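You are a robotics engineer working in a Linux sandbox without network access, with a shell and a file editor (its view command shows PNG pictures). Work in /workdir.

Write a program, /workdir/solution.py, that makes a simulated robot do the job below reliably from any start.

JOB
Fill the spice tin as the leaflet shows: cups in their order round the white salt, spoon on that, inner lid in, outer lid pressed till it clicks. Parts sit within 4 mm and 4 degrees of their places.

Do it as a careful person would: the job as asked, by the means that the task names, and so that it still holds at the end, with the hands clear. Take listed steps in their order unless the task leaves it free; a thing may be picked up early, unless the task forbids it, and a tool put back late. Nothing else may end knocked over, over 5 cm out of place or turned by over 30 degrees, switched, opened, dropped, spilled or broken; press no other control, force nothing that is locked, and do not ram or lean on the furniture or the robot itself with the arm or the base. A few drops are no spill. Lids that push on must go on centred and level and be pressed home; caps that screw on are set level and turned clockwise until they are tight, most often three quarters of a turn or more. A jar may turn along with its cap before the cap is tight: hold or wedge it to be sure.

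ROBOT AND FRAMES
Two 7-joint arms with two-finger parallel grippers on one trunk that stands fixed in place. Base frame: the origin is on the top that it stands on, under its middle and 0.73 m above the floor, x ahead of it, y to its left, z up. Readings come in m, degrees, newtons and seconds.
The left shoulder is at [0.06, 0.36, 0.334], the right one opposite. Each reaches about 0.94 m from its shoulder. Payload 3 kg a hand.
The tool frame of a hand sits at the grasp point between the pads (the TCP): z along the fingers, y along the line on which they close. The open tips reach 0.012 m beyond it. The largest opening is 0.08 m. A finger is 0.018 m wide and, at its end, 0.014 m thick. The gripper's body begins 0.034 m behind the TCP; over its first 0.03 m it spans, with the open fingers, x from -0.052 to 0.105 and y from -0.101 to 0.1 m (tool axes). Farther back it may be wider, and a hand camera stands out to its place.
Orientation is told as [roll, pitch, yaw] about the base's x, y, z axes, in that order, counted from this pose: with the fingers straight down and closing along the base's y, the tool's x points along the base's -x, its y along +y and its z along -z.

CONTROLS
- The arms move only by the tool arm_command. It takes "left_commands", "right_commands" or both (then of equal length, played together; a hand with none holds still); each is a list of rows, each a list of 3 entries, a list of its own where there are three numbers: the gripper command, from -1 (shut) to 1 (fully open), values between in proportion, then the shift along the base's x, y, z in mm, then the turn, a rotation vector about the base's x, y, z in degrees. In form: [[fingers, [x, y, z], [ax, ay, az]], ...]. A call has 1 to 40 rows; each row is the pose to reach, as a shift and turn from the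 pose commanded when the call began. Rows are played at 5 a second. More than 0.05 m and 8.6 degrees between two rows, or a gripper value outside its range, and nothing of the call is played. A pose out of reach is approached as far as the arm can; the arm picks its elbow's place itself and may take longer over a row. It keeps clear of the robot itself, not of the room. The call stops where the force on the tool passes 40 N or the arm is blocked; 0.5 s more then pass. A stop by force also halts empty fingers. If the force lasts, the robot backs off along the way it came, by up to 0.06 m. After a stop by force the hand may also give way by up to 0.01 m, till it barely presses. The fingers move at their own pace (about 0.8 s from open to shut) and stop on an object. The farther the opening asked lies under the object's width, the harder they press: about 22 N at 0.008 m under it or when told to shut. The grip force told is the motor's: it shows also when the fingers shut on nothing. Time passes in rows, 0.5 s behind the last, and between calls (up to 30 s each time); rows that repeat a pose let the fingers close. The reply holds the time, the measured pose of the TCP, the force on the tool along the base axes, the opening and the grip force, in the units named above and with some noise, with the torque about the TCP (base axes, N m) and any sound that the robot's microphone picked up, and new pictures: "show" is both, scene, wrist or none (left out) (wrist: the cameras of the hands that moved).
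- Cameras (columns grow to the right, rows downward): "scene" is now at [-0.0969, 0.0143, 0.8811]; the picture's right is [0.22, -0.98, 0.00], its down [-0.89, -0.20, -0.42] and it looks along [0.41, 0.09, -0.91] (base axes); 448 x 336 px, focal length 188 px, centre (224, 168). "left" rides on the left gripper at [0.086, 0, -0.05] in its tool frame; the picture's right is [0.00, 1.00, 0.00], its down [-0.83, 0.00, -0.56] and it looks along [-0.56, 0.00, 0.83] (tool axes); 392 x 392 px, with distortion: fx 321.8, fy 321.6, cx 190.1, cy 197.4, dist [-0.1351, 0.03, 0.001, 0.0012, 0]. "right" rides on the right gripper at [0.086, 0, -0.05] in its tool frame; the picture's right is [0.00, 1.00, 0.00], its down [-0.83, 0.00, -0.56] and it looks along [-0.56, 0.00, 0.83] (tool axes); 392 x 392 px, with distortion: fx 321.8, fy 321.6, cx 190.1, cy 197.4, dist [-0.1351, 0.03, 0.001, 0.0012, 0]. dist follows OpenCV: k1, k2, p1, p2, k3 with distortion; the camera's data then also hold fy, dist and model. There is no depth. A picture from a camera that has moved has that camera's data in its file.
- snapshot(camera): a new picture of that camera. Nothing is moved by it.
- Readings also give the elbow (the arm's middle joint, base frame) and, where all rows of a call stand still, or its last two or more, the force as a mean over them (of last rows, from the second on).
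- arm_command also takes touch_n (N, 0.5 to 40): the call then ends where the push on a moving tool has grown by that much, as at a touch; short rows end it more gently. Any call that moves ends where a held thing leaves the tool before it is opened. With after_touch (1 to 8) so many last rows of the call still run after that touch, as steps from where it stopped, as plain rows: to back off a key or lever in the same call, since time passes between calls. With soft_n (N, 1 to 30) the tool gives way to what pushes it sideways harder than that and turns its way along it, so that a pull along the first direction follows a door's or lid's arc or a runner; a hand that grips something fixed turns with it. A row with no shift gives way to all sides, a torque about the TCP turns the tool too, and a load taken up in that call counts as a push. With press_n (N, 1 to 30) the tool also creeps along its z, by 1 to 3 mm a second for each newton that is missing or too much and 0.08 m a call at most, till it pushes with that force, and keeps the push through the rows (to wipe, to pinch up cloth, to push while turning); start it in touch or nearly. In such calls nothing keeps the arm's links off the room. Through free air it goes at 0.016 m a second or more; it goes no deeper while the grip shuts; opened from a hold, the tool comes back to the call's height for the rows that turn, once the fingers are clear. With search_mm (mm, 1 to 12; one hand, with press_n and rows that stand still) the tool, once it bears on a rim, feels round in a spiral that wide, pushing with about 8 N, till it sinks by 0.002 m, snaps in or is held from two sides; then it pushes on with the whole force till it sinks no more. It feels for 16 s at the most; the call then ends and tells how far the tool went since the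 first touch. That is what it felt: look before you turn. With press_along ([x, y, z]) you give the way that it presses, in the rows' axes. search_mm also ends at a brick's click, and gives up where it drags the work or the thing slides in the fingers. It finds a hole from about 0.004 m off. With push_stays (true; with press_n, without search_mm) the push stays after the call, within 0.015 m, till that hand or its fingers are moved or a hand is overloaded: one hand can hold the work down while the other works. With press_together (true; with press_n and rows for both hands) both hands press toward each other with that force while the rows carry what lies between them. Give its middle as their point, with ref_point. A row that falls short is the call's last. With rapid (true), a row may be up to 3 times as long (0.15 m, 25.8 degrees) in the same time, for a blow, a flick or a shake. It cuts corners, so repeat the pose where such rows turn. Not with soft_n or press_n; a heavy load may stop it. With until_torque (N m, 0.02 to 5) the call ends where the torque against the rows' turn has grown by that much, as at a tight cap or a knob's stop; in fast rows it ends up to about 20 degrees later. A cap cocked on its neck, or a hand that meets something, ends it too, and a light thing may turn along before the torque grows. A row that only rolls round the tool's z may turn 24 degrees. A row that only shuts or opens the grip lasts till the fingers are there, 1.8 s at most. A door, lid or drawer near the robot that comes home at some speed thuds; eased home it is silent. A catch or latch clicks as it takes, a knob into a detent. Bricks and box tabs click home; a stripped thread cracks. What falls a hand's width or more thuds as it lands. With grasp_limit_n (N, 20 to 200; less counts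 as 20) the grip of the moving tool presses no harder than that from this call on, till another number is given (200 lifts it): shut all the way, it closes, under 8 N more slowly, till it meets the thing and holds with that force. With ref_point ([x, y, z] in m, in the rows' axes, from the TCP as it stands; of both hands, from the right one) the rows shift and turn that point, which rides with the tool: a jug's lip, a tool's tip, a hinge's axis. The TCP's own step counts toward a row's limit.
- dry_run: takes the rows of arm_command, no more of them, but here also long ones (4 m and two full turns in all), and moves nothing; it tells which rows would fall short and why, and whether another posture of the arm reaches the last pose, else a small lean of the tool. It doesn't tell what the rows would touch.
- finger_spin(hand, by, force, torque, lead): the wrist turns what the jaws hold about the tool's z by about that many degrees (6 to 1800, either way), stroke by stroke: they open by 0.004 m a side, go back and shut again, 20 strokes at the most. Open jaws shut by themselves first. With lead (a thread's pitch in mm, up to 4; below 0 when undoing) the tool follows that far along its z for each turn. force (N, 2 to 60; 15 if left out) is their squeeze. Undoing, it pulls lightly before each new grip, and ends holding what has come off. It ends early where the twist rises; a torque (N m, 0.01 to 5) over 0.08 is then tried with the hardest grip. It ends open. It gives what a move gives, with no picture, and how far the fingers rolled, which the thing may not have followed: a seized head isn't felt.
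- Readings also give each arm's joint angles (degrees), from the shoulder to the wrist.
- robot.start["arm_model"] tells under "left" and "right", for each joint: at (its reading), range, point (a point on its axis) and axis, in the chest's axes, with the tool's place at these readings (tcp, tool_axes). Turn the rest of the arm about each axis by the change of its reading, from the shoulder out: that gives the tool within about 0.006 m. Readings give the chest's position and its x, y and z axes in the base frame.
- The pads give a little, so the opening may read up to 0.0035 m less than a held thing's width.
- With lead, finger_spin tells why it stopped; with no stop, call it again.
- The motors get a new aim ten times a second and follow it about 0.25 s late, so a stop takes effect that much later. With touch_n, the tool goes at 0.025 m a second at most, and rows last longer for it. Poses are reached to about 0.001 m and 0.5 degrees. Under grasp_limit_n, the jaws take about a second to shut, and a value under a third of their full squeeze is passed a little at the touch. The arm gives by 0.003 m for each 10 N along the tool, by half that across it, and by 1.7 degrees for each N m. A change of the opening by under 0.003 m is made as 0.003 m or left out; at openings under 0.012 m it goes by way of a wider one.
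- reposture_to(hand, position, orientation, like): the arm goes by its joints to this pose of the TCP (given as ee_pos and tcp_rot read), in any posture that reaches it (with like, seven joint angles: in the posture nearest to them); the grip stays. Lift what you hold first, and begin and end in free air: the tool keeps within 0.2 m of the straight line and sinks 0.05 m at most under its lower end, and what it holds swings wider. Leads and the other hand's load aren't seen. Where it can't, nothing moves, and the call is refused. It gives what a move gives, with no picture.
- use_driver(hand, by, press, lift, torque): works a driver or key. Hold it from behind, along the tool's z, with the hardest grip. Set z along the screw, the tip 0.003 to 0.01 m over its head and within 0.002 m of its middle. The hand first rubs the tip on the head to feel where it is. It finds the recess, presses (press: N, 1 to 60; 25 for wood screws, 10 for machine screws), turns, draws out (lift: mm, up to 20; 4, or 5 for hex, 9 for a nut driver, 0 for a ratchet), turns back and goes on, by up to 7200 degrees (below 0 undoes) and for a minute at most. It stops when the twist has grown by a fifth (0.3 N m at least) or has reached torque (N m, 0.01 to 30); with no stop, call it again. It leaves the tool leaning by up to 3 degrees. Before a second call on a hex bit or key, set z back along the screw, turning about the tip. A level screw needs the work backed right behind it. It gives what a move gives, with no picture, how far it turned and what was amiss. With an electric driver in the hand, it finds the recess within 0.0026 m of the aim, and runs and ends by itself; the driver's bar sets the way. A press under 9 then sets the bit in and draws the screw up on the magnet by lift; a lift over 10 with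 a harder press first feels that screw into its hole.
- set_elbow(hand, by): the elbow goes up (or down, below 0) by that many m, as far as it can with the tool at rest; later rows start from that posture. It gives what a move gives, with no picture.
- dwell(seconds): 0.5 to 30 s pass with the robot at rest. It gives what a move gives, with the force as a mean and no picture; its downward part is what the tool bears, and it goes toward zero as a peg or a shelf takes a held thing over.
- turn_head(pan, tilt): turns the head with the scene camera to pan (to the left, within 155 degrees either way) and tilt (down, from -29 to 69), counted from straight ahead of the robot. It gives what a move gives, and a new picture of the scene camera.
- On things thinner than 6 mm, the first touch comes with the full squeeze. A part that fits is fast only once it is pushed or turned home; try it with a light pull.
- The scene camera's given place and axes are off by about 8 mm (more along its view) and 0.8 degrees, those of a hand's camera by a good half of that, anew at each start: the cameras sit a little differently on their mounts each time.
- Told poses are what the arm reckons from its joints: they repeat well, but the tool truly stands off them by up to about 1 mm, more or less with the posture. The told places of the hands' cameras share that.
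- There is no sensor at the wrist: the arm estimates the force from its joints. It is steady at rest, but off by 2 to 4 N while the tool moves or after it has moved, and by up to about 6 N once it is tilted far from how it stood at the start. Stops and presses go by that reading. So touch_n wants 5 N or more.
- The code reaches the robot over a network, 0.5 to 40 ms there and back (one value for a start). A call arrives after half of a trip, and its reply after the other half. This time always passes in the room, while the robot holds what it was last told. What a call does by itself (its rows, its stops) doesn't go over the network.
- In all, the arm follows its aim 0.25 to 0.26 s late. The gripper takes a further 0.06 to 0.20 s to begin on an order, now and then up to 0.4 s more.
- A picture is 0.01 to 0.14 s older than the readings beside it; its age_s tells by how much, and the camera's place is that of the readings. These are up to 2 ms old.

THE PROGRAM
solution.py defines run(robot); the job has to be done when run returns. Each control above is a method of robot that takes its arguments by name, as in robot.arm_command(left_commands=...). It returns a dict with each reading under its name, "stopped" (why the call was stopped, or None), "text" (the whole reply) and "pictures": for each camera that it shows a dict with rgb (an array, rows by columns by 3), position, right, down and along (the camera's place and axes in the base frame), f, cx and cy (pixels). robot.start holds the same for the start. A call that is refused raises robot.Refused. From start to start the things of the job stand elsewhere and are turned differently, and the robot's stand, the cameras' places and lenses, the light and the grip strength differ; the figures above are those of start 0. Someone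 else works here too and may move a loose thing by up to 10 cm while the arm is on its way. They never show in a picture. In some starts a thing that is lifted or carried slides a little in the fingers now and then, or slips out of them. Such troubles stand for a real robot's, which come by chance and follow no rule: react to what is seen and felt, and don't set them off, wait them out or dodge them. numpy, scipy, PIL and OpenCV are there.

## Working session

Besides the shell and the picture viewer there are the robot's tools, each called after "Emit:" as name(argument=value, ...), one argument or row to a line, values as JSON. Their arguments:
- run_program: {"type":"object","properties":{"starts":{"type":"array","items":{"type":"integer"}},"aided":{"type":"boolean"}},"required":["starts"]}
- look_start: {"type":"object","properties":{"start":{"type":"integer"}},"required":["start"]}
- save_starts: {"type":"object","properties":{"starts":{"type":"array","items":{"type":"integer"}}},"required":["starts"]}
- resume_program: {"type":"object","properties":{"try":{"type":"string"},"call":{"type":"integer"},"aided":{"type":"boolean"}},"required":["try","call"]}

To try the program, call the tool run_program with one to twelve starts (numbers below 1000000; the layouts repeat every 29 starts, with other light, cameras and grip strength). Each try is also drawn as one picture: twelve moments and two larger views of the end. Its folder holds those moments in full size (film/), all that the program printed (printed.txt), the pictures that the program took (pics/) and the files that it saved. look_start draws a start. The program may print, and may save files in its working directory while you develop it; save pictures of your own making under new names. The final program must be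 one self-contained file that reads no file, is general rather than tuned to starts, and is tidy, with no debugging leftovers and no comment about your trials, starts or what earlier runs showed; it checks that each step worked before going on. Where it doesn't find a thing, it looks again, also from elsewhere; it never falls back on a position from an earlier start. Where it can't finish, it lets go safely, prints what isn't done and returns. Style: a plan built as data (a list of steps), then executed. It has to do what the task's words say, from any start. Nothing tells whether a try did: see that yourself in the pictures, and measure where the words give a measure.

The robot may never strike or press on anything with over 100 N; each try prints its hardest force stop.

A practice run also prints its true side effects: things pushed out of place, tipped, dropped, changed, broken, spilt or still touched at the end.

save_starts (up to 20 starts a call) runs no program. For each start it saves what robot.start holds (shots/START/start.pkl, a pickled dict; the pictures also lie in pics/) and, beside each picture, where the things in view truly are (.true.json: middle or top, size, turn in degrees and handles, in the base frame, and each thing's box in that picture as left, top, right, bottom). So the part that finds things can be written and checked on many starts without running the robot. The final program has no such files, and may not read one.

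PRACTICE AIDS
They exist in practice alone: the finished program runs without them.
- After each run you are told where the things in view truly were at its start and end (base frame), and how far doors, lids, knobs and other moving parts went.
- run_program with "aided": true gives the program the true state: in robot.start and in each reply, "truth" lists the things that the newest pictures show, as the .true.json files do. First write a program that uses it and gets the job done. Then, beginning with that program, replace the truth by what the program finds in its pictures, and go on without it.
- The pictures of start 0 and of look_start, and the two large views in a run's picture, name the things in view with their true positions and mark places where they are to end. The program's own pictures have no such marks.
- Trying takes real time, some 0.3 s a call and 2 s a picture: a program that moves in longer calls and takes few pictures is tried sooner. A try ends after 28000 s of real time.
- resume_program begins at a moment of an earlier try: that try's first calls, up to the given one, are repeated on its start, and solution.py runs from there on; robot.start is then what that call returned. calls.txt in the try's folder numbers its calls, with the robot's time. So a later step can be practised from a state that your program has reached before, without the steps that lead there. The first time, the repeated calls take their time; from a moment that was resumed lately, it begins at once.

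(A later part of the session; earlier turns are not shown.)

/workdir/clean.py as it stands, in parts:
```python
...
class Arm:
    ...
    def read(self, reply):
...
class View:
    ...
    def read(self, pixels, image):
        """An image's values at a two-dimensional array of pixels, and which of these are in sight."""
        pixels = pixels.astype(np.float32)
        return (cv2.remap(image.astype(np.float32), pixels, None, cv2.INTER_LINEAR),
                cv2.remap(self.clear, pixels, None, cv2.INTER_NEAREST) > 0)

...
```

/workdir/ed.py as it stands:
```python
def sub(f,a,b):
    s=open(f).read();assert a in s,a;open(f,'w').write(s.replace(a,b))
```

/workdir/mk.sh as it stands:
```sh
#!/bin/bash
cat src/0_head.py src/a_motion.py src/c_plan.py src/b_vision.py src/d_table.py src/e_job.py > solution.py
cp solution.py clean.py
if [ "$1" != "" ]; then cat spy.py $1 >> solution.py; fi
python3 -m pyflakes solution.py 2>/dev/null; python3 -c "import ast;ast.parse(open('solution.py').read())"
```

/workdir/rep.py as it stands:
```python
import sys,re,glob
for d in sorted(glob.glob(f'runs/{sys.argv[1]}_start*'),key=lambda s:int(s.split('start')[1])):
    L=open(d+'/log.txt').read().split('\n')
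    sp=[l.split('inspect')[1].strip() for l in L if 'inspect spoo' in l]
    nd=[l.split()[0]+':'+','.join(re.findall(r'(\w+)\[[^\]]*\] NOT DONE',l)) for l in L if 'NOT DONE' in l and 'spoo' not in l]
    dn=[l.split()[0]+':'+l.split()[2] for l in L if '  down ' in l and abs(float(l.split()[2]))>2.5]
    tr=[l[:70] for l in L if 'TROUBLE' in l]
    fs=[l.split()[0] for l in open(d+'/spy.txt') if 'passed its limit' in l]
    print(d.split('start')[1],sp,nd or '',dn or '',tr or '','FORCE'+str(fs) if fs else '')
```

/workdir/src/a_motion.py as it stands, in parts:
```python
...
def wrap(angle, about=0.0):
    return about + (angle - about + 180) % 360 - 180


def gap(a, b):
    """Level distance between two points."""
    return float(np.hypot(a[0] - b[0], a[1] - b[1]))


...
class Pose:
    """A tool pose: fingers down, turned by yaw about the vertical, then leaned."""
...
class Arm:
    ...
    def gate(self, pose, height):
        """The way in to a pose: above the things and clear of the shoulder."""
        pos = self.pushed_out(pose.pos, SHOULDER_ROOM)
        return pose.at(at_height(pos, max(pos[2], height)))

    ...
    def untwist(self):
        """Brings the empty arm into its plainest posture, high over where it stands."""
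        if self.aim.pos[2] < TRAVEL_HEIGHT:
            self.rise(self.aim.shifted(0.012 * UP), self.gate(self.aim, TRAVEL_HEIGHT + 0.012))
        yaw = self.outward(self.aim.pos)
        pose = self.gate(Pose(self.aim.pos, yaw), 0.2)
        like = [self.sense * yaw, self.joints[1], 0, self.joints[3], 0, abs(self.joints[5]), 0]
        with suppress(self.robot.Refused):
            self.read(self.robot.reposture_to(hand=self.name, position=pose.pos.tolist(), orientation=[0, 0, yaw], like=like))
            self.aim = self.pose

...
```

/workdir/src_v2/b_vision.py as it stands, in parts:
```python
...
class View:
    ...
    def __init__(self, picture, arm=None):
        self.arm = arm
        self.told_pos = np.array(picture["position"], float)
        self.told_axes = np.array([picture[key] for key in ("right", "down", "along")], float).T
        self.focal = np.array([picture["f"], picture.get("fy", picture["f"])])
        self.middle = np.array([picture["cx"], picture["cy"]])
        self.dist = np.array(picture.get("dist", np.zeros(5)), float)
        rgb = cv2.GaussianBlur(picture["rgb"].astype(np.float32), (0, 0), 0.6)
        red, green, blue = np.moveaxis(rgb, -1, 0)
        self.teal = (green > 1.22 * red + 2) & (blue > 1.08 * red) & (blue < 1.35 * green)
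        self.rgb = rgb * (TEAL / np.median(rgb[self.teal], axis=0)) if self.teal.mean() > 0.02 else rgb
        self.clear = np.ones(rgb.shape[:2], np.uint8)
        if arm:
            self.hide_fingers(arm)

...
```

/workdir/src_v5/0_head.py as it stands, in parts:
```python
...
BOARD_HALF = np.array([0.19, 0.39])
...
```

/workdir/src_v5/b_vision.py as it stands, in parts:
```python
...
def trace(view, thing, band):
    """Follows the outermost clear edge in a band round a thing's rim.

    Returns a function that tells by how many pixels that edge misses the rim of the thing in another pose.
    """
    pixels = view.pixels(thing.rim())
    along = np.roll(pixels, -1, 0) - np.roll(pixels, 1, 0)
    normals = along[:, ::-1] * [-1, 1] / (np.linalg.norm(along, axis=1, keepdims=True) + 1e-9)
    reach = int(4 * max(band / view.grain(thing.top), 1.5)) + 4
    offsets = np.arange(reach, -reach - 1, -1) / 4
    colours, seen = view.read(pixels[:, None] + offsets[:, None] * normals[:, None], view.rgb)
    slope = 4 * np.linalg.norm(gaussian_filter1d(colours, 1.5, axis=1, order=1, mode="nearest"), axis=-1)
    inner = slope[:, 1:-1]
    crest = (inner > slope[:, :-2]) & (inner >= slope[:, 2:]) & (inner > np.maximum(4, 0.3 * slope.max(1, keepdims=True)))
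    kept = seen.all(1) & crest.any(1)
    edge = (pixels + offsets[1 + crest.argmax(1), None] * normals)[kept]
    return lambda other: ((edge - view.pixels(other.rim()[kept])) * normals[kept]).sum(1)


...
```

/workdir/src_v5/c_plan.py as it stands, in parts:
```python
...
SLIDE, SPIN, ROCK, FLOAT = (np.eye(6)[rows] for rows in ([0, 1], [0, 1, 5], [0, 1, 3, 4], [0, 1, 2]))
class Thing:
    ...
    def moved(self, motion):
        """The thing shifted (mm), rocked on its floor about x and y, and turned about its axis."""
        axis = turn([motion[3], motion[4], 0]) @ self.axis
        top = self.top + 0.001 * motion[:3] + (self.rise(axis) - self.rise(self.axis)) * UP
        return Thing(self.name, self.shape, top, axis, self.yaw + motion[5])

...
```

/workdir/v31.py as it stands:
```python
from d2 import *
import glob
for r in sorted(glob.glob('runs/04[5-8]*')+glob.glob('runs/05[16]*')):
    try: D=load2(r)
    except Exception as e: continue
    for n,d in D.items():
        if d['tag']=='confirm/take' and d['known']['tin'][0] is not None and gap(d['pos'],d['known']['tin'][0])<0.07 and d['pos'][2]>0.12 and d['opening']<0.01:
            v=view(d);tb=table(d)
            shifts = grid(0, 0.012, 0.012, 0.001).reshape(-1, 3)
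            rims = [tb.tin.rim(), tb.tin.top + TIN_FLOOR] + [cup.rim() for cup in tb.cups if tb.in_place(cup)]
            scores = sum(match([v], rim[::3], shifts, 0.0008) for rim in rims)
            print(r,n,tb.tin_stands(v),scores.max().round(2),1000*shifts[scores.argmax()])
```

View /tmp/o.png

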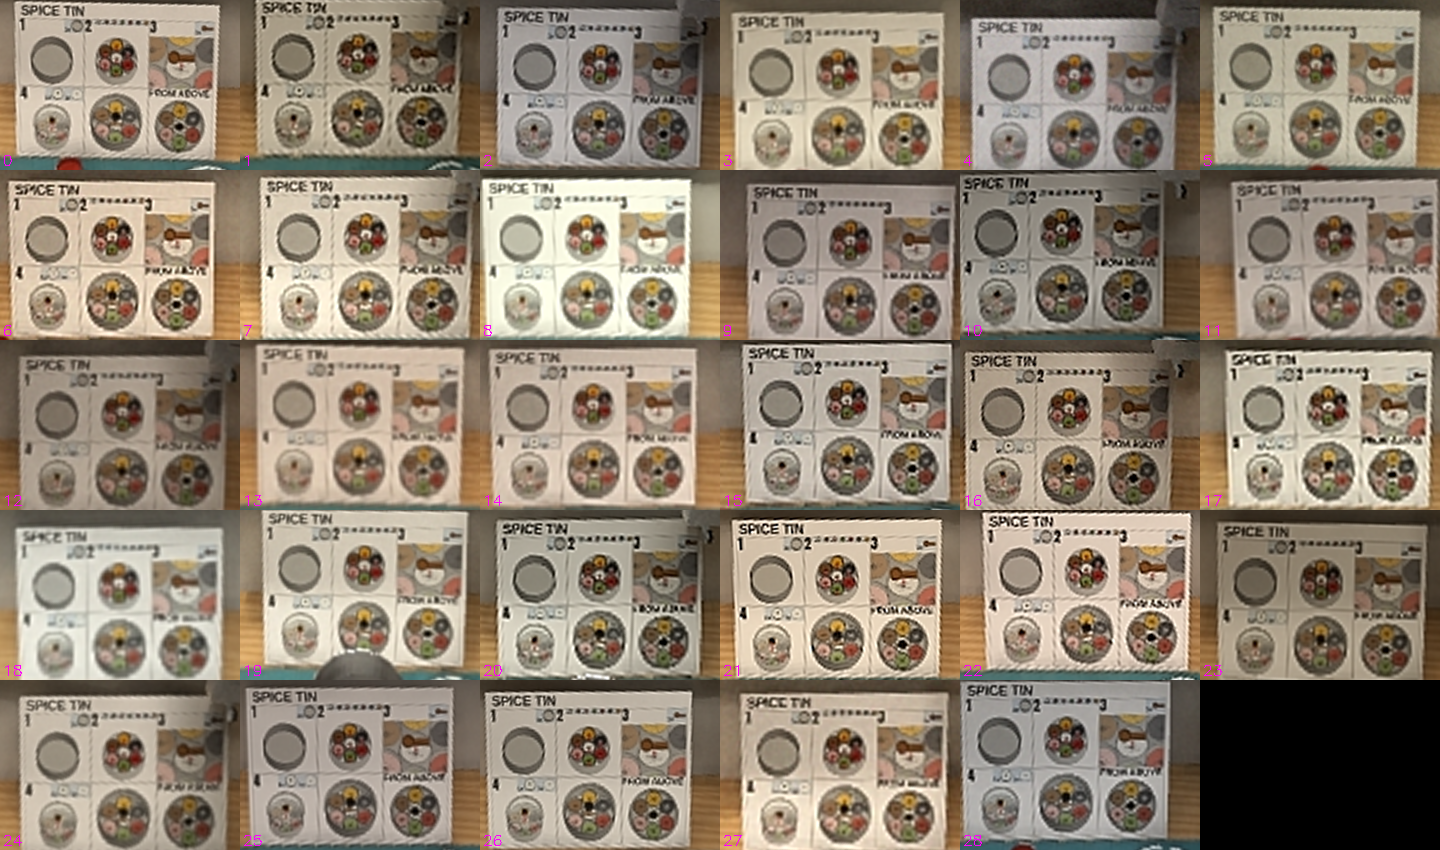

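```bash
cd /workdir; ./mk.sh; awk 'length>120{print FILENAME":"FNR": "length": "$0}' src/*.py; python3 - <<'EOF'
import re,ast
s=open('clean.py').read();t=ast.parse(s)
names=set()
for n in ast.walk(t):
    if isinstance(n,(ast.FunctionDef,ast.ClassDef)): names.add(n.name)
    if isinstance(n,ast.Name) and isinstance(n.ctx,ast.Store) and n.id.isupper(): names.add(n.id)
    if isinstance(n,ast.Attribute) and isinstance(n.ctx,ast.Store): names.add(n.attr)
print([n for n in names if len(re.findall(r'\b'+n+r'\b',s))<2])
EOF
wc clean.py
```

```text
src/0_head.py:20: 122: CUP_BEARINGS = {"salt": None, "turmeric": 0, "nigella": -60, "chilli": -120, "fennel": 180, "rock salt": 120, "cumin": 60}
src/a_motion.py:49: 121:     xs, ys = np.meshgrid(np.arange(-half_x, half_x + 1e-9, step), np.arange(-half_y, half_y + 1e-9, step), indexing="ij")
src/a_motion.py:207: 126:             self.read(self.robot.reposture_to(hand=self.name, position=pose.pos.tolist(), orientation=[0, 0, yaw], like=like))
src/b_vision.py:24: 125:         self.rgb, self.slopes = rgb, np.dstack([doubled.real, doubled.imag, (np.abs(slope) ** 2).sum(-1)]).astype(np.float32)
src/b_vision.py:55: 121:         bent = (x * radial + 2 * p1 * x * y + p2 * (r2 + 2 * x * x), y * radial + p1 * (r2 + 2 * y * y) + 2 * p2 * x * y)
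src/b_vision.py:117: 122:     crest = (inner > slope[:, :-2]) & (inner >= slope[:, 2:]) & (inner > np.maximum(4, 0.3 * slope.max(1, keepdims=True)))
src/b_vision.py:163: 129:         return np.concatenate([miss(tin.moved(v[6:8] @ SLIDE)) - v[8] for miss in traces] + [v[:3] / 4, v[3:6] / 0.3, 3 * v[8:]])
src/c_plan.py:64: 121:         return np.min([np.maximum(radial - radius, local[:, 2] + depth) for radius, depth in self.shape.outline], axis=0)
src/d_table.py:102: 122:         cover = cv2.blur(teal, tuple(int(side) + 1 for side in BOARD_HALF[::-1] / 0.0025), borderType=cv2.BORDER_CONSTANT)
src/e_job.py:172: 126:             swings = sorted(wrap(np.array([slot, slot + 180]), outward) - pose.yaw, key=lambda s: abs(s + pose.yaw - outward))
src/e_job.py:192: 124:                         score = min(room, 0.02) + 0.3 * min(free, 0.06) - 0.02 * gap(place, part.top) - 0.00003 * abs(swing)
['run']
 1300  7581 64611 clean.py
```

```bash
cd /workdir; cp -r src src_v6; cat > p_tmp.py <<'EOF'
from ed import sub
sub('src/0_head.py','''CUP_BEARINGS = {"salt": None, "turmeric": 0, "nigella": -60, "chilli": -120, "fennel": 180, "rock salt": 120, "cumin": 60}
''','''CUP_BEARINGS = {"salt": None, "turmeric": 0, "nigella": -60, "chilli": -120,
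                "fennel": 180, "rock salt": 120, "cumin": 60}
''')
sub('src/a_motion.py','''    xs, ys = np.meshgrid(np.arange(-half_x, half_x + 1e-9, step), np.arange(-half_y, half_y + 1e-9, step), indexing="ij")
''','''    xs, ys = np.meshgrid(*(np.arange(-half, half + 1e-9, step) for half in (half_x, half_y)), indexing="ij")
''')
sub('src/a_motion.py','''        pose = self.gate(Pose(self.aim.pos, yaw), 0.2)
        like =''','''        position = self.gate(self.aim, 0.2).pos.tolist()
        like =''')
sub('src/a_motion.py','position=pose.pos.tolist(), orientation','position=position, orientation')
sub('src/b_vision.py','''        self.rgb, self.slopes = rgb, np.dstack([doubled.real, doubled.imag, (np.abs(slope) ** 2).sum(-1)]).astype(np.float32)
''','''        self.rgb = rgb
        self.slopes = np.dstack([doubled.real, doubled.imag, (np.abs(slope) ** 2).sum(-1)]).astype(np.float32)
''')
sub('src/b_vision.py','''        bent = (x * radial + 2 * p1 * x * y + p2 * (r2 + 2 * x * x), y * radial + p1 * (r2 + 2 * y * y) + 2 * p2 * x * y)
''','''        bent = (x * radial + 2 * p1 * x * y + p2 * (r2 + 2 * x * x),
                y * radial + 2 * p2 * x * y + p1 * (r2 + 2 * y * y))
''')
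sub('src/b_vision.py','''    inner = slope[:, 1:-1]
    crest = (inner > slope[:, :-2]) & (inner >= slope[:, 2:]) & (inner > np.maximum(4, 0.3 * slope.max(1, keepdims=True)))
''','''    inner, least = slope[:, 1:-1], np.maximum(4, 0.3 * slope.max(1, keepdims=True))
    crest = (inner > slope[:, :-2]) & (inner >= slope[:, 2:]) & (inner > least)
''')
sub('src/b_vision.py','''        return np.concatenate([miss(tin.moved(v[6:8] @ SLIDE)) - v[8] for miss in traces] + [v[:3] / 4, v[3:6] / 0.3, 3 * v[8:]])
''','''        moved = tin.moved(v[6:8] @ SLIDE)
        return np.concatenate([miss(moved) - v[8] for miss in traces] + [v[:3] / 4, v[3:6] / 0.3, 3 * v[8:]])
''')
sub('src/c_plan.py','''        return np.min([np.maximum(radial - radius, local[:, 2] + depth) for radius, depth in self.shape.outline], axis=0)
''','''        return np.min([np.maximum(radial - radius, local[:, 2] + depth) for radius, depth in self.shape.outline], 0)
''')
sub('src/d_table.py','''        cover = cv2.blur(teal, tuple(int(side) + 1 for side in BOARD_HALF[::-1] / 0.0025), borderType=cv2.BORDER_CONSTANT)
''','''        size = tuple(int(side) + 1 for side in BOARD_HALF[::-1] / 0.0025)
        cover = cv2.blur(teal, size, borderType=cv2.BORDER_CONSTANT)
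''')
sub('src/e_job.py','''            swings = sorted(wrap(np.array([slot, slot + 180]), outward) - pose.yaw, key=lambda s: abs(s + pose.yaw - outward))
''','''            swings = outward - pose.yaw + np.array(sorted(wrap(np.array([0, 180]) + slot - outward), key=abs))
''')
sub('src/e_job.py','''                        score = min(room, 0.02) + 0.3 * min(free, 0.06) - 0.02 * gap(place, part.top) - 0.00003 * abs(swing)
''','''                        effort = 0.02 * gap(place, part.top) + 0.00003 * abs(swing)
                        score = min(room, 0.02) + 0.3 * min(free, 0.06) - effort
''')
EOF
python3 p_tmp.py; rm p_tmp.py; ./mk.sh dbg.py;  awk 'length>120{print FILENAME":"FNR": "length": "$0}' src/*.py; python3 v31.py | tail -3
```

```text
runs/056_start100 446 True 6.44 [1. 0. 0.]
runs/056_start104 374 True 7.03 [-1. -1.  0.]
runs/056_start97 357 True 7.41 [ 0. -1.  0.]
```

Emit:
run_program(
  starts=[121,122,123,124,125,126,127,128,129,130,131,132],
)

```text
start 121: the program ran to its end; ended at 852 s after 538 calls; force stops 0; side effects: none; picture: runs/059_start121/film.png
truly, at the start (base frame, m): spice tin middle [0.333, 0.096, 0.047], turned -18.0 degrees; salt cup middle [0.433, 0.485, 0.027], turned -75.0 degrees; turmeric cup middle [0.149, 0.156, 0.028], turned -40.0 degrees; nigella cup middle [0.341, 0.4, 0.031], turned -90.0 degrees; chilli cup middle [0.492, 0.071, 0.031], turned 110.0 degrees; fennel cup middle [0.28, 0.301, 0.031], turned 141.0 degrees; rock salt cup middle [0.482, 0.371, 0.031], turned -29.0 degrees; cumin cup middle [0.516, 0.451, 0.031], turned -170.0 degrees; inner lid middle [0.443, -0.112, 0.023], turned -90.0 degrees; glass-topped lid middle [0.222, -0.132, 0.031], turned 86.0 degrees; spice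 tin leaflet middle [0.646, 0.08, 0.133], turned -90.0 degrees; red towel middle [0.271, 0.578, 0.025], its own corners [[0.364, 0.506, 0.001], [0.257, 0.598, 0.001], [0.221, 0.512, 0.001], [0.351, 0.623, 0.001]], 21% lying open; teal styling board middle [0.351, 0.08, 0.006], turned -90.0 degrees
truly, at the end (base frame, m): spice tin middle [0.333, 0.096, 0.047], turned -18.0 degrees; salt cup middle [0.336, 0.096, 0.035], turned -42.0 degrees; turmeric cup middle [0.391, 0.097, 0.035], turned 93.0 degrees; nigella cup middle [0.363, 0.048, 0.035], turned -166.0 degrees; chilli cup middle [0.306, 0.048, 0.035], turned 23.0 degrees; fennel cup middle [0.279, 0.096, 0.035], turned -170.0 degrees; rock salt cup middle [0.308, 0.146, 0.035], turned -96.0 degrees; cumin cup middle [0.362, 0.145, 0.035], turned 58.0 degrees; spice spoon middle [0.335, 0.098, 0.041], turned -89.0 degrees; inner lid middle [0.335, 0.096, 0.065], turned -83.0 degrees; glass-topped lid middle [0.333, 0.096, 0.091], turned 114.0 degrees; red towel middle [0.271, 0.578, 0.025], its own corners [[0.364, 0.506, 0.001], [0.257, 0.598, 0.001], [0.221, 0.512, 0.001], [0.351, 0.623, 0.001]], 21% lying open
Trouble: the salt is not where it was
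Trouble: the left arm did not get through: stopped in row 4 (left hand): the held thing left the tool; the commanded pose is now the measured one
Trouble: the left arm did not get through: stopped in row 4 (left hand): the held thing left the tool; the commanded pose is now the measured one
The tin is filled and closed.

start 122: the program ran to its end; ended at 791 s after 515 calls; force stops 0; side effects: none; picture: runs/059_start122/film.png
truly, at the start (base frame, m): spice tin middle [0.336, 0.078, 0.047], turned -91.0 degrees; salt cup middle [0.417, 0.456, 0.031], turned -43.0 degrees; turmeric cup middle [0.194, 0.143, 0.031], turned 38.0 degrees; nigella cup middle [0.161, 0.256, 0.031], turned 42.0 degrees; chilli cup middle [0.493, 0.3, 0.031], turned 151.0 degrees; rock salt cup middle [0.528, 0.391, 0.031], turned 20.0 degrees; cumin cup middle [0.334, 0.314, 0.031], turned -91.0 degrees; inner lid middle [0.431, -0.115, 0.023], turned -91.0 degrees; glass-topped lid middle [0.235, -0.29, 0.031], turned 86.0 degrees; red towel middle [0.271, 0.578, 0.025], its own corners [[0.364, 0.506, 0.001], [0.257, 0.598, 0.001], [0.221, 0.512, 0.001], [0.352, 0.622, 0.001]], 21% lying open
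truly, at the end (base frame, m): spice tin middle [0.339, 0.078, 0.047], turned -91.0 degrees; salt cup middle [0.339, 0.079, 0.035], turned -105.0 degrees; turmeric cup middle [0.396, 0.078, 0.035], turned 95.0 degrees; nigella cup middle [0.367, 0.03, 0.035], turned -47.0 degrees; chilli cup middle [0.311, 0.028, 0.035], turned 40.0 degrees; fennel cup middle [0.284, 0.078, 0.035], turned -11.0 degrees; rock salt cup middle [0.312, 0.127, 0.035], turned -44.0 degrees; cumin cup middle [0.367, 0.128, 0.035], turned 159.0 degrees; spice spoon middle [0.339, 0.08, 0.041], turned -90.0 degrees; inner lid middle [0.341, 0.078, 0.065], turned -84.0 degrees; glass-topped lid middle [0.339, 0.078, 0.091], turned 122.0 degrees; red towel middle [0.271, 0.578, 0.025], its own corners [[0.364, 0.506, 0.001], [0.257, 0.598, 0.001], [0.221, 0.512, 0.001], [0.352, 0.622, 0.001]], 21% lying open
Trouble: the nigella is not where it was
The tin is filled and closed.

start 123: the program ran to its end; ended at 652 s after 403 calls; force stops 0; side effects: none; picture: runs/059_start123/film.png
truly, at the start (base frame, m): spice tin middle [0.365, -0.117, 0.047], turned 83.0 degrees; salt cup middle [0.519, 0.149, 0.031], turned -13.0 degrees; turmeric cup middle [0.253, 0.117, 0.031], turned -124.0 degrees; nigella cup middle [0.171, 0.07, 0.031], turned 2.0 degrees; chilli cup middle [0.348, 0.041, 0.031], turned -2.0 degrees; fennel cup middle [0.194, -0.162, 0.031], turned 28.0 degrees; rock salt cup middle [0.431, 0.115, 0.031], turned -90.0 degrees; cumin cup middle [0.341, 0.115, 0.031], turned -90.0 degrees; spice spoon middle [0.251, 0.205, 0.025], turned -90.0 degrees; inner lid middle [0.443, -0.312, 0.023], turned -90.0 degrees; glass-topped lid middle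 [0.247, -0.486, 0.031], turned -97.0 degrees; spice tin leaflet middle [0.646, -0.12, 0.133], turned -90.0 degrees; teal styling board middle [0.351, -0.12, 0.006], turned -90.0 degrees; red towel middle [0.271, 0.378, 0.025], its own corners [[0.364, 0.306, 0.001], [0.257, 0.398, 0.001], [0.221, 0.312, 0.001], [0.351, 0.423, 0.001]], 21% lying open
truly, at the end (base frame, m): spice tin middle [0.366, -0.117, 0.047], turned 83.0 degrees; salt cup middle [0.366, -0.117, 0.035], turned -45.0 degrees; turmeric cup middle [0.423, -0.117, 0.035], turned -56.0 degrees; nigella cup middle [0.395, -0.167, 0.035], turned 10.0 degrees; chilli cup middle [0.338, -0.165, 0.035], turned -75.0 degrees; fennel cup middle [0.311, -0.116, 0.035], turned 42.0 degrees; rock salt cup middle [0.339, -0.069, 0.035], turned -117.0 degrees; cumin cup middle [0.394, -0.069, 0.035], turned -168.0 degrees; spice spoon middle [0.366, -0.115, 0.041], turned -90.0 degrees; inner lid middle [0.366, -0.116, 0.065], turned -44.0 degrees; glass-topped lid middle [0.366, -0.117, 0.091], turned -25.0 degrees; red towel middle [0.271, 0.378, 0.025], its own corners [[0.364, 0.306, 0.001], [0.257, 0.398, 0.001], [0.221, 0.312, 0.001], [0.351, 0.423, 0.001]], 21% lying open
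Trouble: the turmeric is not where it was
The tin is filled and closed.

start 124: the program ran to its end; ended at 869 s after 592 calls; force stops 0; side effects: none; picture: runs/059_start124/film.png
truly, at the start (base frame, m): spice tin middle [0.346, 0.08, 0.047], turned -90.0 degrees; salt cup middle [0.473, 0.492, 0.025], turned -165.0 degrees; turmeric cup middle [0.147, 0.255, 0.027], turned 64.0 degrees; nigella cup middle [0.51, 0.398, 0.031], turned -94.0 degrees; chilli cup middle [0.382, 0.234, 0.031], turned 117.0 degrees; fennel cup middle [0.187, 0.342, 0.031], turned 3.0 degrees; rock salt cup middle [0.203, 0.155, 0.031], turned 175.0 degrees; cumin cup middle [0.377, 0.327, 0.031], turned -161.0 degrees; inner lid middle [0.443, -0.112, 0.023], turned -90.0 degrees; glass-topped lid middle [0.216, -0.144, 0.031], turned -169.0 degrees; red towel middle [0.271, 0.578, 0.025], its own corners [[0.364, 0.506, 0.001], [0.257, 0.598, 0.001], [0.221, 0.512, 0.001], [0.352, 0.622, 0.001]], 21% lying open
truly, at the end (base frame, m): spice tin middle [0.347, 0.08, 0.047], turned -90.0 degrees; salt cup middle [0.347, 0.08, 0.035], turned -143.0 degrees; turmeric cup middle [0.404, 0.08, 0.035], turned 30.0 degrees; nigella cup middle [0.376, 0.031, 0.035], turned -158.0 degrees; chilli cup middle [0.317, 0.031, 0.035], turned 96.0 degrees; fennel cup middle [0.29, 0.081, 0.035], turned 55.0 degrees; rock salt cup middle [0.32, 0.129, 0.035], turned 127.0 degrees; cumin cup middle [0.375, 0.13, 0.035], turned 84.0 degrees; spice spoon middle [0.347, 0.081, 0.041], turned -90.0 degrees; inner lid middle [0.348, 0.079, 0.065], turned -83.0 degrees; glass-topped lid middle [0.347, 0.08, 0.091], turned -141.0 degrees; red towel middle [0.271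, 0.578, 0.025], its own corners [[0.364, 0.506, 0.001], [0.257, 0.598, 0.001], [0.221, 0.512, 0.001], [0.352, 0.622, 0.001]], 21% lying open
Trouble: the salt lies otherwise than it seemed
Trouble: the chilli is not where it was
Trouble: the hand did not get to the rock salt
Trouble: the turmeric lies otherwise than it seemed
Trouble: the turmeric lies otherwise than it seemed
Trouble: the turmeric lies otherwise than it seemed
Trouble: the turmeric lies otherwise than it seemed
The tin is filled and closed.

start 125: the program ran to its end; ended at 660 s after 405 calls; force stops 0; side effects: none; picture: runs/059_start125/film.png
truly, at the start (base frame, m): spice tin middle [0.348, -0.013, 0.047], turned -92.0 degrees; salt cup middle [0.404, 0.369, 0.031], turned 58.0 degrees; turmeric cup middle [0.149, 0.141, 0.031], turned 52.0 degrees; nigella cup middle [0.294, 0.321, 0.031], turned 180.0 degrees; chilli cup middle [0.335, 0.13, 0.031], turned -41.0 degrees; fennel cup middle [0.507, 0.348, 0.031], turned -72.0 degrees; rock salt cup middle [0.414, 0.271, 0.031], turned 17.0 degrees; cumin cup middle [0.327, 0.224, 0.031], turned -90.0 degrees; inner lid middle [0.427, -0.204, 0.023], turned -90.0 degrees; glass-topped lid middle [0.229, -0.259, 0.031], turned -2.0 degrees; spice tin leaflet middle [0.642, -0.033, 0.133], turned -91.0 degrees; red towel middle [0.271, 0.478, 0.025], its own corners [[0.364, 0.406, 0.001], [0.257, 0.498, 0.001], [0.221, 0.412, 0.001], [0.352, 0.522, 0.001]], 21% lying open; teal styling board middle [0.336, -0.011, 0.006], turned -90.0 degrees
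truly, at the end (base frame, m): spice tin middle [0.348, -0.013, 0.047], turned -92.0 degrees; salt cup middle [0.348, -0.013, 0.035], turned 4.0 degrees; turmeric cup middle [0.404, -0.013, 0.035], turned 116.0 degrees; nigella cup middle [0.376, -0.061, 0.035], turned -116.0 degrees; chilli cup middle [0.32, -0.062, 0.035], turned -107.0 degrees; fennel cup middle [0.292, -0.013, 0.035], turned -69.0 degrees; rock salt cup middle [0.319, 0.037, 0.035], turned -29.0 degrees; cumin cup middle [0.376, 0.037, 0.035], turned 177.0 degrees; spice spoon middle [0.348, -0.01, 0.041], turned -89.0 degrees; inner lid middle [0.348, -0.013, 0.065], turned -101.0 degrees; glass-topped lid middle [0.348, -0.013, 0.091], turned 18.0 degrees; red towel middle [0.271, 0.478, 0.025], its own corners [[0.364, 0.406, 0.001], [0.257, 0.498, 0.001], [0.221, 0.412, 0.001], [0.352, 0.522, 0.001]], 21% lying open
Trouble: the turmeric is not where it was
The tin is filled and closed.

start 126: the program ran to its end; ended at 771 s after 475 calls; force stops 0; side effects: none; picture: runs/059_start126/film.png
truly, at the start (base frame, m): spice tin middle [0.31, -0.107, 0.047], turned 174.0 degrees; salt cup middle [0.431, 0.2, 0.031], turned -90.0 degrees; turmeric cup middle [0.254, 0.118, 0.031], turned 127.0 degrees; nigella cup middle [0.427, 0.111, 0.031], turned 107.0 degrees; chilli cup middle [0.473, 0.023, 0.031], turned -86.0 degrees; fennel cup middle [0.528, 0.191, 0.031], turned -171.0 degrees; rock salt cup middle [0.446, 0.288, 0.026], turned 170.0 degrees; cumin cup middle [0.148, 0.106, 0.027], turned 42.0 degrees; spice spoon middle [0.251, 0.205, 0.025], turned -90.0 degrees; inner lid middle [0.443, -0.312, 0.023], turned -90.0 degrees; glass-topped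 lid middle [0.251, -0.434, 0.031], turned 90.0 degrees; spice tin leaflet middle [0.652, -0.096, 0.133], turned -90.0 degrees; red towel middle [0.271, 0.378, 0.025], its own corners [[0.364, 0.306, 0.001], [0.257, 0.398, 0.001], [0.221, 0.312, 0.001], [0.352, 0.422, 0.001]], 21% lying open
truly, at the end (base frame, m): spice tin middle [0.311, -0.107, 0.047], turned 174.0 degrees; salt cup middle [0.311, -0.108, 0.035], turned -128.0 degrees; turmeric cup middle [0.367, -0.107, 0.035], turned 178.0 degrees; nigella cup middle [0.34, -0.155, 0.035], turned 80.0 degrees; chilli cup middle [0.283, -0.155, 0.035], turned 178.0 degrees; fennel cup middle [0.255, -0.106, 0.035], turned -151.0 degrees; rock salt cup middle [0.282, -0.057, 0.035], turned 152.0 degrees; cumin cup middle [0.34, -0.057, 0.035], turned -11.0 degrees; spice spoon middle [0.311, -0.105, 0.041], turned -89.0 degrees; inner lid middle [0.311, -0.107, 0.065], turned -52.0 degrees; glass-topped lid middle [0.311, -0.107, 0.091], turned 156.0 degrees; red towel middle [0.271, 0.378, 0.025], its own corners [[0.364, 0.306, 0.001], [0.257, 0.398, 0.001], [0.221, 0.312, 0.001], [0.352, 0.422, 0.001]], 21% lying open
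Trouble: the right arm did not get through: stopped in row 3 (right hand): the held thing left the tool; the commanded pose is now the measured one
The tin is filled and closed.

start 127: the program ran to its end; ended at 626 s after 374 calls; force stops 0; side effects: none; picture: runs/059_start127/film.png
truly, at the start (base frame, m): spice tin middle [0.344, 0.105, 0.047], turned -90.0 degrees; salt cup middle [0.338, 0.432, 0.031], turned 168.0 degrees; turmeric cup middle [0.51, 0.425, 0.031], turned 15.0 degrees; nigella cup middle [0.426, 0.348, 0.031], turned 54.0 degrees; chilli cup middle [0.49, 0.159, 0.031], turned -150.0 degrees; fennel cup middle [0.182, 0.07, 0.031], turned -170.0 degrees; rock salt cup middle [0.182, 0.252, 0.031], turned -163.0 degrees; spice spoon middle [0.249, 0.43, 0.025], turned -88.0 degrees; inner lid middle [0.437, -0.088, 0.023], turned -90.0 degrees; glass-topped lid middle [0.208, -0.134, 0.031], turned 39.0 degrees; red towel middle [0.271, 0.578, 0.025], its own corners [[0.364, 0.506, 0.001], [0.257, 0.598, 0.001], [0.221, 0.512, 0.001], [0.352, 0.622, 0.001]], 21% lying open; spoon rest middle [0.248, 0.43, 0.016], turned -89.0 degrees
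truly, at the end (base frame, m): spice tin middle [0.345, 0.105, 0.047], turned -90.0 degrees; salt cup middle [0.345, 0.104, 0.035], turned 110.0 degrees; turmeric cup middle [0.402, 0.106, 0.035], turned 6.0 degrees; nigella cup middle [0.374, 0.057, 0.035], turned -4.0 degrees; chilli cup middle [0.316, 0.056, 0.035], turned 101.0 degrees; fennel cup middle [0.289, 0.106, 0.035], turned -148.0 degrees; rock salt cup middle [0.317, 0.154, 0.035], turned 132.0 degrees; cumin cup middle [0.372, 0.154, 0.035], turned -136.0 degrees; spice spoon middle [0.346, 0.106, 0.041], turned -90.0 degrees; inner lid middle [0.346, 0.105, 0.065], turned -82.0 degrees; glass-topped lid middle [0.345, 0.105, 0.091], turned 71.0 degrees; red towel middle [0.272, 0.578, 0.024], its own corners [[0.364, 0.506, 0.001], [0.257, 0.598, 0.001], [0.221, 0.512, 0.001], [0.353, 0.625, 0.001]], 21% lying open
The tin is filled and closed.

start 128: the program ran to its end; ended at 677 s after 424 calls; force stops 0; side effects: none; picture: runs/059_start128/film.png
truly, at the start (base frame, m): spice tin middle [0.341, -0.118, 0.047], turned -90.0 degrees; salt cup middle [0.488, 0.164, 0.031], turned 15.0 degrees; turmeric cup middle [0.208, -0.088, 0.031], turned 11.0 degrees; nigella cup middle [0.351, 0.193, 0.031], turned -70.0 degrees; chilli cup middle [0.406, 0.078, 0.031], turned 43.0 degrees; fennel cup middle [0.205, 0.027, 0.031], turned -121.0 degrees; rock salt cup middle [0.456, 0.289, 0.026], turned 4.0 degrees; cumin cup middle [0.158, 0.166, 0.031], turned -10.0 degrees; inner lid middle [0.439, -0.31, 0.023], turned -90.0 degrees; glass-topped lid middle [0.235, -0.323, 0.031], turned -174.0 degrees; spice tin leaflet middle [0.646, -0.12, 0.133], turned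 -90.0 degrees; teal styling board middle [0.346, -0.118, 0.006], turned -90.0 degrees; red towel middle [0.271, 0.378, 0.025], its own corners [[0.364, 0.306, 0.001], [0.257, 0.398, 0.001], [0.221, 0.312, 0.001], [0.351, 0.423, 0.001]], 21% lying open
truly, at the end (base frame, m): spice tin middle [0.342, -0.119, 0.047], turned -90.0 degrees; salt cup middle [0.343, -0.12, 0.035], turned -21.0 degrees; turmeric cup middle [0.399, -0.119, 0.035], turned 38.0 degrees; nigella cup middle [0.371, -0.169, 0.035], turned -100.0 degrees; chilli cup middle [0.313, -0.169, 0.035], turned -43.0 degrees; fennel cup middle [0.286, -0.12, 0.035], turned -53.0 degrees; rock salt cup middle [0.314, -0.072, 0.035], turned -43.0 degrees; cumin cup middle [0.37, -0.071, 0.035], turned -67.0 degrees; spice spoon middle [0.342, -0.118, 0.041], turned -90.0 degrees; inner lid middle [0.343, -0.12, 0.065], turned -57.0 degrees; glass-topped lid middle [0.342, -0.119, 0.091], turned -130.0 degrees; red towel middle [0.271, 0.378, 0.025], its own corners [[0.364, 0.306, 0.001], [0.257, 0.398, 0.001], [0.221, 0.312, 0.001], [0.351, 0.423, 0.001]], 21% lying open
Trouble: the chilli is not where it was
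The tin is filled and closed.

start 129: the program ran to its end; ended at 719 s after 439 calls; force stops 0; side effects: none; picture: runs/059_start129/film.png
truly, at the start (base frame, m): spice tin middle [0.346, 0.08, 0.047], turned -90.0 degrees; salt cup middle [0.186, 0.341, 0.031], turned 112.0 degrees; turmeric cup middle [0.147, 0.121, 0.027], turned -43.0 degrees; nigella cup middle [0.455, 0.435, 0.031], turned -41.0 degrees; chilli cup middle [0.346, 0.224, 0.031], turned 87.0 degrees; fennel cup middle [0.213, 0.237, 0.031], turned -177.0 degrees; rock salt cup middle [0.455, 0.32, 0.031], turned 62.0 degrees; cumin cup middle [0.282, 0.31, 0.031], turned -6.0 degrees; inner lid middle [0.433, -0.144, 0.023], turned 75.0 degrees; glass-topped lid middle [0.203, -0.164, 0.031], turned 1.0 degrees; red towel middle [0.271, 0.578, 0.025], its own corners [[0.364, 0.506, 0.001], [0.257, 0.598, 0.001], [0.221, 0.512, 0.001], [0.352, 0.622, 0.001]], 21% lying open
truly, at the end (base frame, m): spice tin middle [0.347, 0.08, 0.047], turned -90.0 degrees; salt cup middle [0.347, 0.081, 0.035], turned 121.0 degrees; turmeric cup middle [0.404, 0.081, 0.035], turned -87.0 degrees; nigella cup middle [0.376, 0.032, 0.035], turned -112.0 degrees; chilli cup middle [0.319, 0.031, 0.035], turned 38.0 degrees; fennel cup middle [0.291, 0.081, 0.035], turned -93.0 degrees; rock salt cup middle [0.32, 0.129, 0.035], turned 7.0 degrees; cumin cup middle [0.376, 0.129, 0.035], turned -113.0 degrees; spice spoon middle [0.347, 0.082, 0.041], turned -90.0 degrees; inner lid middle [0.348, 0.08, 0.065], turned 84.0 degrees; glass-topped lid middle [0.347, 0.08, 0.091], turned 32.0 degrees; red towel middle [0.271, 0.578, 0.025], its own corners [[0.364, 0.506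, 0.001], [0.257, 0.598, 0.001], [0.221, 0.512, 0.001], [0.352, 0.622, 0.001]], 21% lying open; spoon rest middle [0.251, 0.405, 0.016], turned -90.0 degrees
Trouble: the turmeric is not where it was
The tin is filled and closed.

start 130: the program ran to its end; ended at 801 s after 496 calls; force stops 0; side effects: none; picture: runs/059_start130/film.png
truly, at the start (base frame, m): spice tin middle [0.353, 0.042, 0.047], turned -173.0 degrees; salt cup middle [0.515, 0.329, 0.031], turned 127.0 degrees; turmeric cup middle [0.448, 0.434, 0.027], turned -38.0 degrees; nigella cup middle [0.167, 0.214, 0.031], turned 177.0 degrees; chilli cup middle [0.382, 0.228, 0.031], turned 42.0 degrees; fennel cup middle [0.198, 0.11, 0.031], turned -110.0 degrees; rock salt cup middle [0.382, 0.322, 0.031], turned -77.0 degrees; cumin cup middle [0.175, 0.297, 0.031], turned 93.0 degrees; inner lid middle [0.443, -0.162, 0.023], turned -90.0 degrees; glass-topped lid middle [0.2, -0.182, 0.031], turned -100.0 degrees; red towel middle [0.271, 0.528, 0.025], its own corners [[0.364, 0.456, 0.001], [0.257, 0.548, 0.001], [0.221, 0.462, 0.001], [0.352, 0.572, 0.001]], 21% lying open; spice tin leaflet middle [0.651, 0.052, 0.133], turned -90.0 degrees
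truly, at the end (base frame, m): spice tin middle [0.355, 0.042, 0.047], turned -173.0 degrees; salt cup middle [0.355, 0.042, 0.035], turned 82.0 degrees; turmeric cup middle [0.412, 0.043, 0.035], turned -110.0 degrees; nigella cup middle [0.384, -0.008, 0.035], turned 159.0 degrees; chilli cup middle [0.326, -0.007, 0.035], turned -26.0 degrees; fennel cup middle [0.301, 0.043, 0.035], turned -50.0 degrees; rock salt cup middle [0.328, 0.09, 0.035], turned -130.0 degrees; cumin cup middle [0.384, 0.09, 0.035], turned 0.0 degrees; spice spoon middle [0.356, 0.044, 0.041], turned -92.0 degrees; inner lid middle [0.357, 0.042, 0.065], turned -84.0 degrees; glass-topped lid middle [0.355, 0.042, 0.091], turned -55.0 degrees; red towel middle [0.271, 0.528, 0.025], its own corners [[0.364, 0.456, 0.001], [0.257, 0.548, 0.001], [0.221, 0.462, 0.001], [0.352, 0.572, 0.001]], 21% lying open; spoon rest middle [0.251, 0.355, 0.016], turned -90.0 degrees
Trouble: the spoon is not in the fingers
Trouble: the left arm did not get through: stopped in row 9 (left hand): the held thing left the tool; the commanded pose is now the measured one
The tin is filled and closed.

start 131: the program ran to its end; ended at 817 s after 513 calls; force stops 0; side effects: none; picture: runs/059_start131/film.png
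truly, at the start (base frame, m): spice tin middle [0.34, -0.011, 0.047], turned -89.0 degrees; salt cup middle [0.163, 0.281, 0.031], turned -75.0 degrees; turmeric cup middle [0.143, 0.041, 0.028], turned 11.0 degrees; nigella cup middle [0.337, 0.256, 0.031], turned 162.0 degrees; chilli cup middle [0.332, 0.146, 0.031], turned -159.0 degrees; fennel cup middle [0.162, 0.136, 0.031], turned -148.0 degrees; rock salt cup middle [0.479, 0.229, 0.031], turned 20.0 degrees; cumin cup middle [0.444, 0.396, 0.026], turned -90.0 degrees; spice spoon middle [0.241, 0.313, 0.025], turned -89.0 degrees; inner lid middle [0.439, -0.202, 0.023], turned -89.0 degrees; glass-topped lid middle [0.263, -0.297, 0.031], turned -89.0 degrees; red towel middle [0.271, 0.478, 0.025], its own corners [[0.364, 0.406, 0.001], [0.257, 0.498, 0.001], [0.221, 0.412, 0.001], [0.352, 0.522, 0.001]], 21% lying open; spice tin leaflet middle [0.646, -0.02, 0.133], turned -90.0 degrees
truly, at the end (base frame, m): spice tin middle [0.341, -0.011, 0.047], turned -89.0 degrees; salt cup middle [0.342, -0.012, 0.035], turned 24.0 degrees; turmeric cup middle [0.398, -0.01, 0.035], turned 34.0 degrees; nigella cup middle [0.37, -0.059, 0.035], turned 122.0 degrees; chilli cup middle [0.313, -0.059, 0.035], turned 133.0 degrees; fennel cup middle [0.287, -0.009, 0.035], turned -99.0 degrees; rock salt cup middle [0.314, 0.04, 0.035], turned -22.0 degrees; cumin cup middle [0.37, 0.039, 0.035], turned 169.0 degrees; spice spoon middle [0.342, -0.01, 0.041], turned -90.0 degrees; inner lid middle [0.343, -0.01, 0.065], turned -86.0 degrees; glass-topped lid middle [0.341, -0.011, 0.091], turned -69.0 degrees; red towel middle [0.271, 0.478, 0.025], its own corners [[0.364, 0.406, 0.001], [0.257, 0.498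, 0.001], [0.221, 0.412, 0.001], [0.352, 0.522, 0.001]], 21% lying open
Trouble: the spoon does not go down into its place
The tin is filled and closed.

start 132: the program ran to its end; ended at 960 s after 615 calls; force stops 0; side effects: none; picture: runs/059_start132/film.png
truly, at the start (base frame, m): spice tin middle [0.333, -0.139, 0.047], turned -91.0 degrees; salt cup middle [0.221, 0.108, 0.031], turned -105.0 degrees; turmeric cup middle [0.139, -0.025, 0.028], turned 49.0 degrees; nigella cup middle [0.353, 0.208, 0.031], turned -104.0 degrees; chilli cup middle [0.448, 0.051, 0.031], turned 175.0 degrees; fennel cup middle [0.161, -0.155, 0.031], turned 29.0 degrees; rock salt cup middle [0.475, 0.266, 0.026], turned 155.0 degrees; cumin cup middle [0.494, 0.151, 0.031], turned 126.0 degrees; spice spoon middle [0.243, 0.187, 0.025], turned -91.0 degrees; inner lid middle [0.426, -0.333, 0.023], turned -91.0 degrees; glass-topped lid middle [0.218, -0.515, 0.029], turned 84.0 degrees; spice tin leaflet middle [0.646, -0.12, 0.133], turned -90.0 degrees
truly, at the end (base frame, m): spice tin middle [0.336, -0.139, 0.047], turned -91.0 degrees; salt cup middle [0.337, -0.138, 0.035], turned -115.0 degrees; turmeric cup middle [0.393, -0.138, 0.035], turned 94.0 degrees; nigella cup middle [0.365, -0.188, 0.035], turned -144.0 degrees; chilli cup middle [0.308, -0.188, 0.035], turned 91.0 degrees; fennel cup middle [0.279, -0.138, 0.035], turned 64.0 degrees; rock salt cup middle [0.309, -0.089, 0.035], turned 132.0 degrees; cumin cup middle [0.364, -0.089, 0.035], turned 26.0 degrees; spice spoon middle [0.336, -0.139, 0.041], turned -92.0 degrees; inner lid middle [0.336, -0.139, 0.065], turned -57.0 degrees; glass-topped lid middle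 [0.336, -0.139, 0.091], turned 136.0 degrees; red towel middle [0.271, 0.378, 0.025], its own corners [[0.364, 0.306, 0.001], [0.257, 0.398, 0.001], [0.221, 0.312, 0.001], [0.351, 0.423, 0.001]], 21% lying open
Trouble: the turmeric lies otherwise than it seemed
Trouble: the hand did not get to the turmeric
Trouble: the turmeric is not where it was
The tin is filled and closed.
```

```bash
cd /workdir; python3 rep.py 059 | cut -c1-330 | grep -v "^12[3589]"; grep -n "turmeric\|TROUBLE" runs/059_start124/log.txt | cut -c1-150; echo; grep  "turmeric\|TROUBLE\| tin " runs/059_start132/log.txt | cut -c1-150
```

```text
121 []   ['72 TROUBLE the salt is not where it was', '198 TROUBLE the left arm did not get through: stopped in row 4 (left h', '465 TROUBLE the left arm did not get through: stopped in row 4 (left h'] 
122 []   ['85 TROUBLE the nigella is not where it was'] 
124 []  ['354:4.2'] ['49 TROUBLE the salt lies otherwise than it seemed', '129 TROUBLE the chilli is not where it was', '289 TROUBLE the hand did not get to the rock salt', '370 TROUBLE the turmeric lies otherwise than it seemed', '419 TROUBLE the turmeric lies otherwise than it seemed', '436 TROUBLE the turmeric lies otherwise 
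126 []   ['375 TROUBLE the right arm did not get through: stopped in row 3 (right'] 
127 []    
130 []  ['85:3.5', '359:7.9'] ['294 TROUBLE the spoon is not in the fingers', '422 TROUBLE the left arm did not get through: stopped in row 9 (left h'] 
131 []  ['352:3.7', '355:4.0', '358:3.7', '361:3.8', '364:3.8', '367:3.8', '370:3.8', '373:3.8', '376:3.6', '379:3.7', '382:3.6', '385:3.5', '388:3.7'] ['388 TROUBLE the spoon does not go down into its place'] 
132 [] ['69:salt', '279:nige', '350:fenn'] ['478:11.1', '481:9.2', '484:8.4', '488:6.3', '491:5.6', '494:5.3', '497:5.0'] ['101 TROUBLE the turmeric lies otherwise than it seemed', '111 TROUBLE the hand did not get to the turmeric', '162 TROUBLE the turmeric is not where it was'] 
6:44     turmeric [139.0, 255.2, 43.9] t16@-178
17:49 TROUBLE the salt lies otherwise than it seemed
36:129 TROUBLE the chilli is not where it was
42:175     turmeric [139.1, 256.6, 44.2] t17@-177
74:289 TROUBLE the hand did not get to the rock salt
80:336     turmeric [138.6, 256.5, 43.3] t14@180
94:368 TAKE turmeric left yaw -53 lean 62 size (0.048, 0.058)
95:370   sight turmeric [136.7, 261.0, 38.0] t0@0 [-1.9  4.5 -5.3]
96:370 TROUBLE the turmeric lies otherwise than it seemed
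102:415 TAKE turmeric left yaw -52 lean 56 size (0.048, 0.058)
103:417   sight turmeric [134.7, 260.7, 38.0] t0@0 [-1.9 -0.3  0. ]
104:419   sight turmeric [141.3, 256.6, 38.0] t0@0 [ 6.5 -4.1  0. ]
105:419 TROUBLE the turmeric lies otherwise than it seemed
106:434 TAKE turmeric left yaw -52 lean 56 size (0.048, 0.058)
107:436   sight turmeric [134.1, 261.4, 38.0] t0@0 [-7.2  4.8  0. ]
108:436 TROUBLE the turmeric lies otherwise than it seemed
109:449 TAKE turmeric left yaw -53 lean 56 size (0.048, 0.058)
110:451   sight turmeric [135.5, 260.9, 38.0] t0@0 [ 1.4 -0.5  0. ]
111:453   sight turmeric [138.3, 257.9, 38.0] t0@0 [ 2.8 -3.   0. ]
113:468   sight turmeric [412.8, 371.3, 50.0] t0@0 [ 4.7 -9.8  0. ]
114:468 TROUBLE the turmeric lies otherwise than it seemed
115:476 TAKE turmeric left yaw 2 lean 0 size (0.017, 0.021)
116:478   sight turmeric [411.8, 370.7, 50.0] t0@0 [-1.  -0.7  0. ]
117:480   sight turmeric [411.4, 370.3, 50.0] t0@0 [-0.5 -0.4  0. ]

42   tin left [333.2, -139.1, 82.0] t0@0 [-1.4  3.6  2.7 -0.   0.7 -0. ]
45     tin [333.2, -139.1, 82.0] t0@0
45     turmeric [124.7, -22.2, 41.7] t9@-173
97 TAKE turmeric left yaw -170 lean -11 size (0.048, 0.058)
99   sight turmeric [124.9, -24.3, 43.2] t13@-160 [ 0.1 -2.2  1.5]
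101   sight turmeric [134.5, -22.9, 43.4] t14@171 [9.7 1.4 0.3]
101 TROUBLE the turmeric lies otherwise than it seemed
107 TAKE turmeric left yaw -19 lean 11 size (0.048, 0.058)
109   sight turmeric [128.5, -25.3, 45.6] t24@-180 [-6.  -2.3  2.2]
111 TROUBLE the hand did not get to the turmeric
153   tin left [333.2, -138.9, 82.0] t0@0 [-0.8  3.8  4.1  0.1  0.6 -0.1]
156     tin [333.2, -138.9, 82.0] t0@0
156     turmeric [125.8, -23.3, 43.1] t13@147
158 TAKE turmeric left yaw -35 lean 11 size (0.048, 0.058)
160   sight turmeric [128.9, -25.0, 45.8] t25@179 [ 3.2 -1.7  2.8]
162   sight turmeric None 
162 TROUBLE the turmeric is not where it was
208   tin left [334.0, -139.2, 82.0] t0@0 [ 0.8  1.6  4.1 -0.4  0.3 -0. ]
211     tin [334.0, -139.2, 82.0] t0@0
211     turmeric [134.7, -22.1, 45.0] t20@178
213 TAKE turmeric left yaw -4 lean 22 size (0.048, 0.058)
215   sight turmeric [129.1, -24.6, 45.7] t24@-169 [-5.7 -2.5  0.6]
217   sight turmeric [127.4, -24.3, 45.5] t23@180 [-1.7  0.2 -0.2]
231   sight turmeric [197.3, -3.2, 50.0] t0@0 [1.4 1.1 0. ]
233 TAKE turmeric left yaw -69 lean 0 size (0.017, 0.021)
235   sight turmeric [198.8, -3.5, 50.0] t0@0 [ 1.5 -0.2  0. ]
237   sight turmeric [197.8, -3.2, 50.0] t0@0 [-1.   0.3  0. ]
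550   tin right [336.3, -138.1, 82.0] t0@0 [-5.9 -0.6 -1.4 -0.   0.2 -1.1]
```

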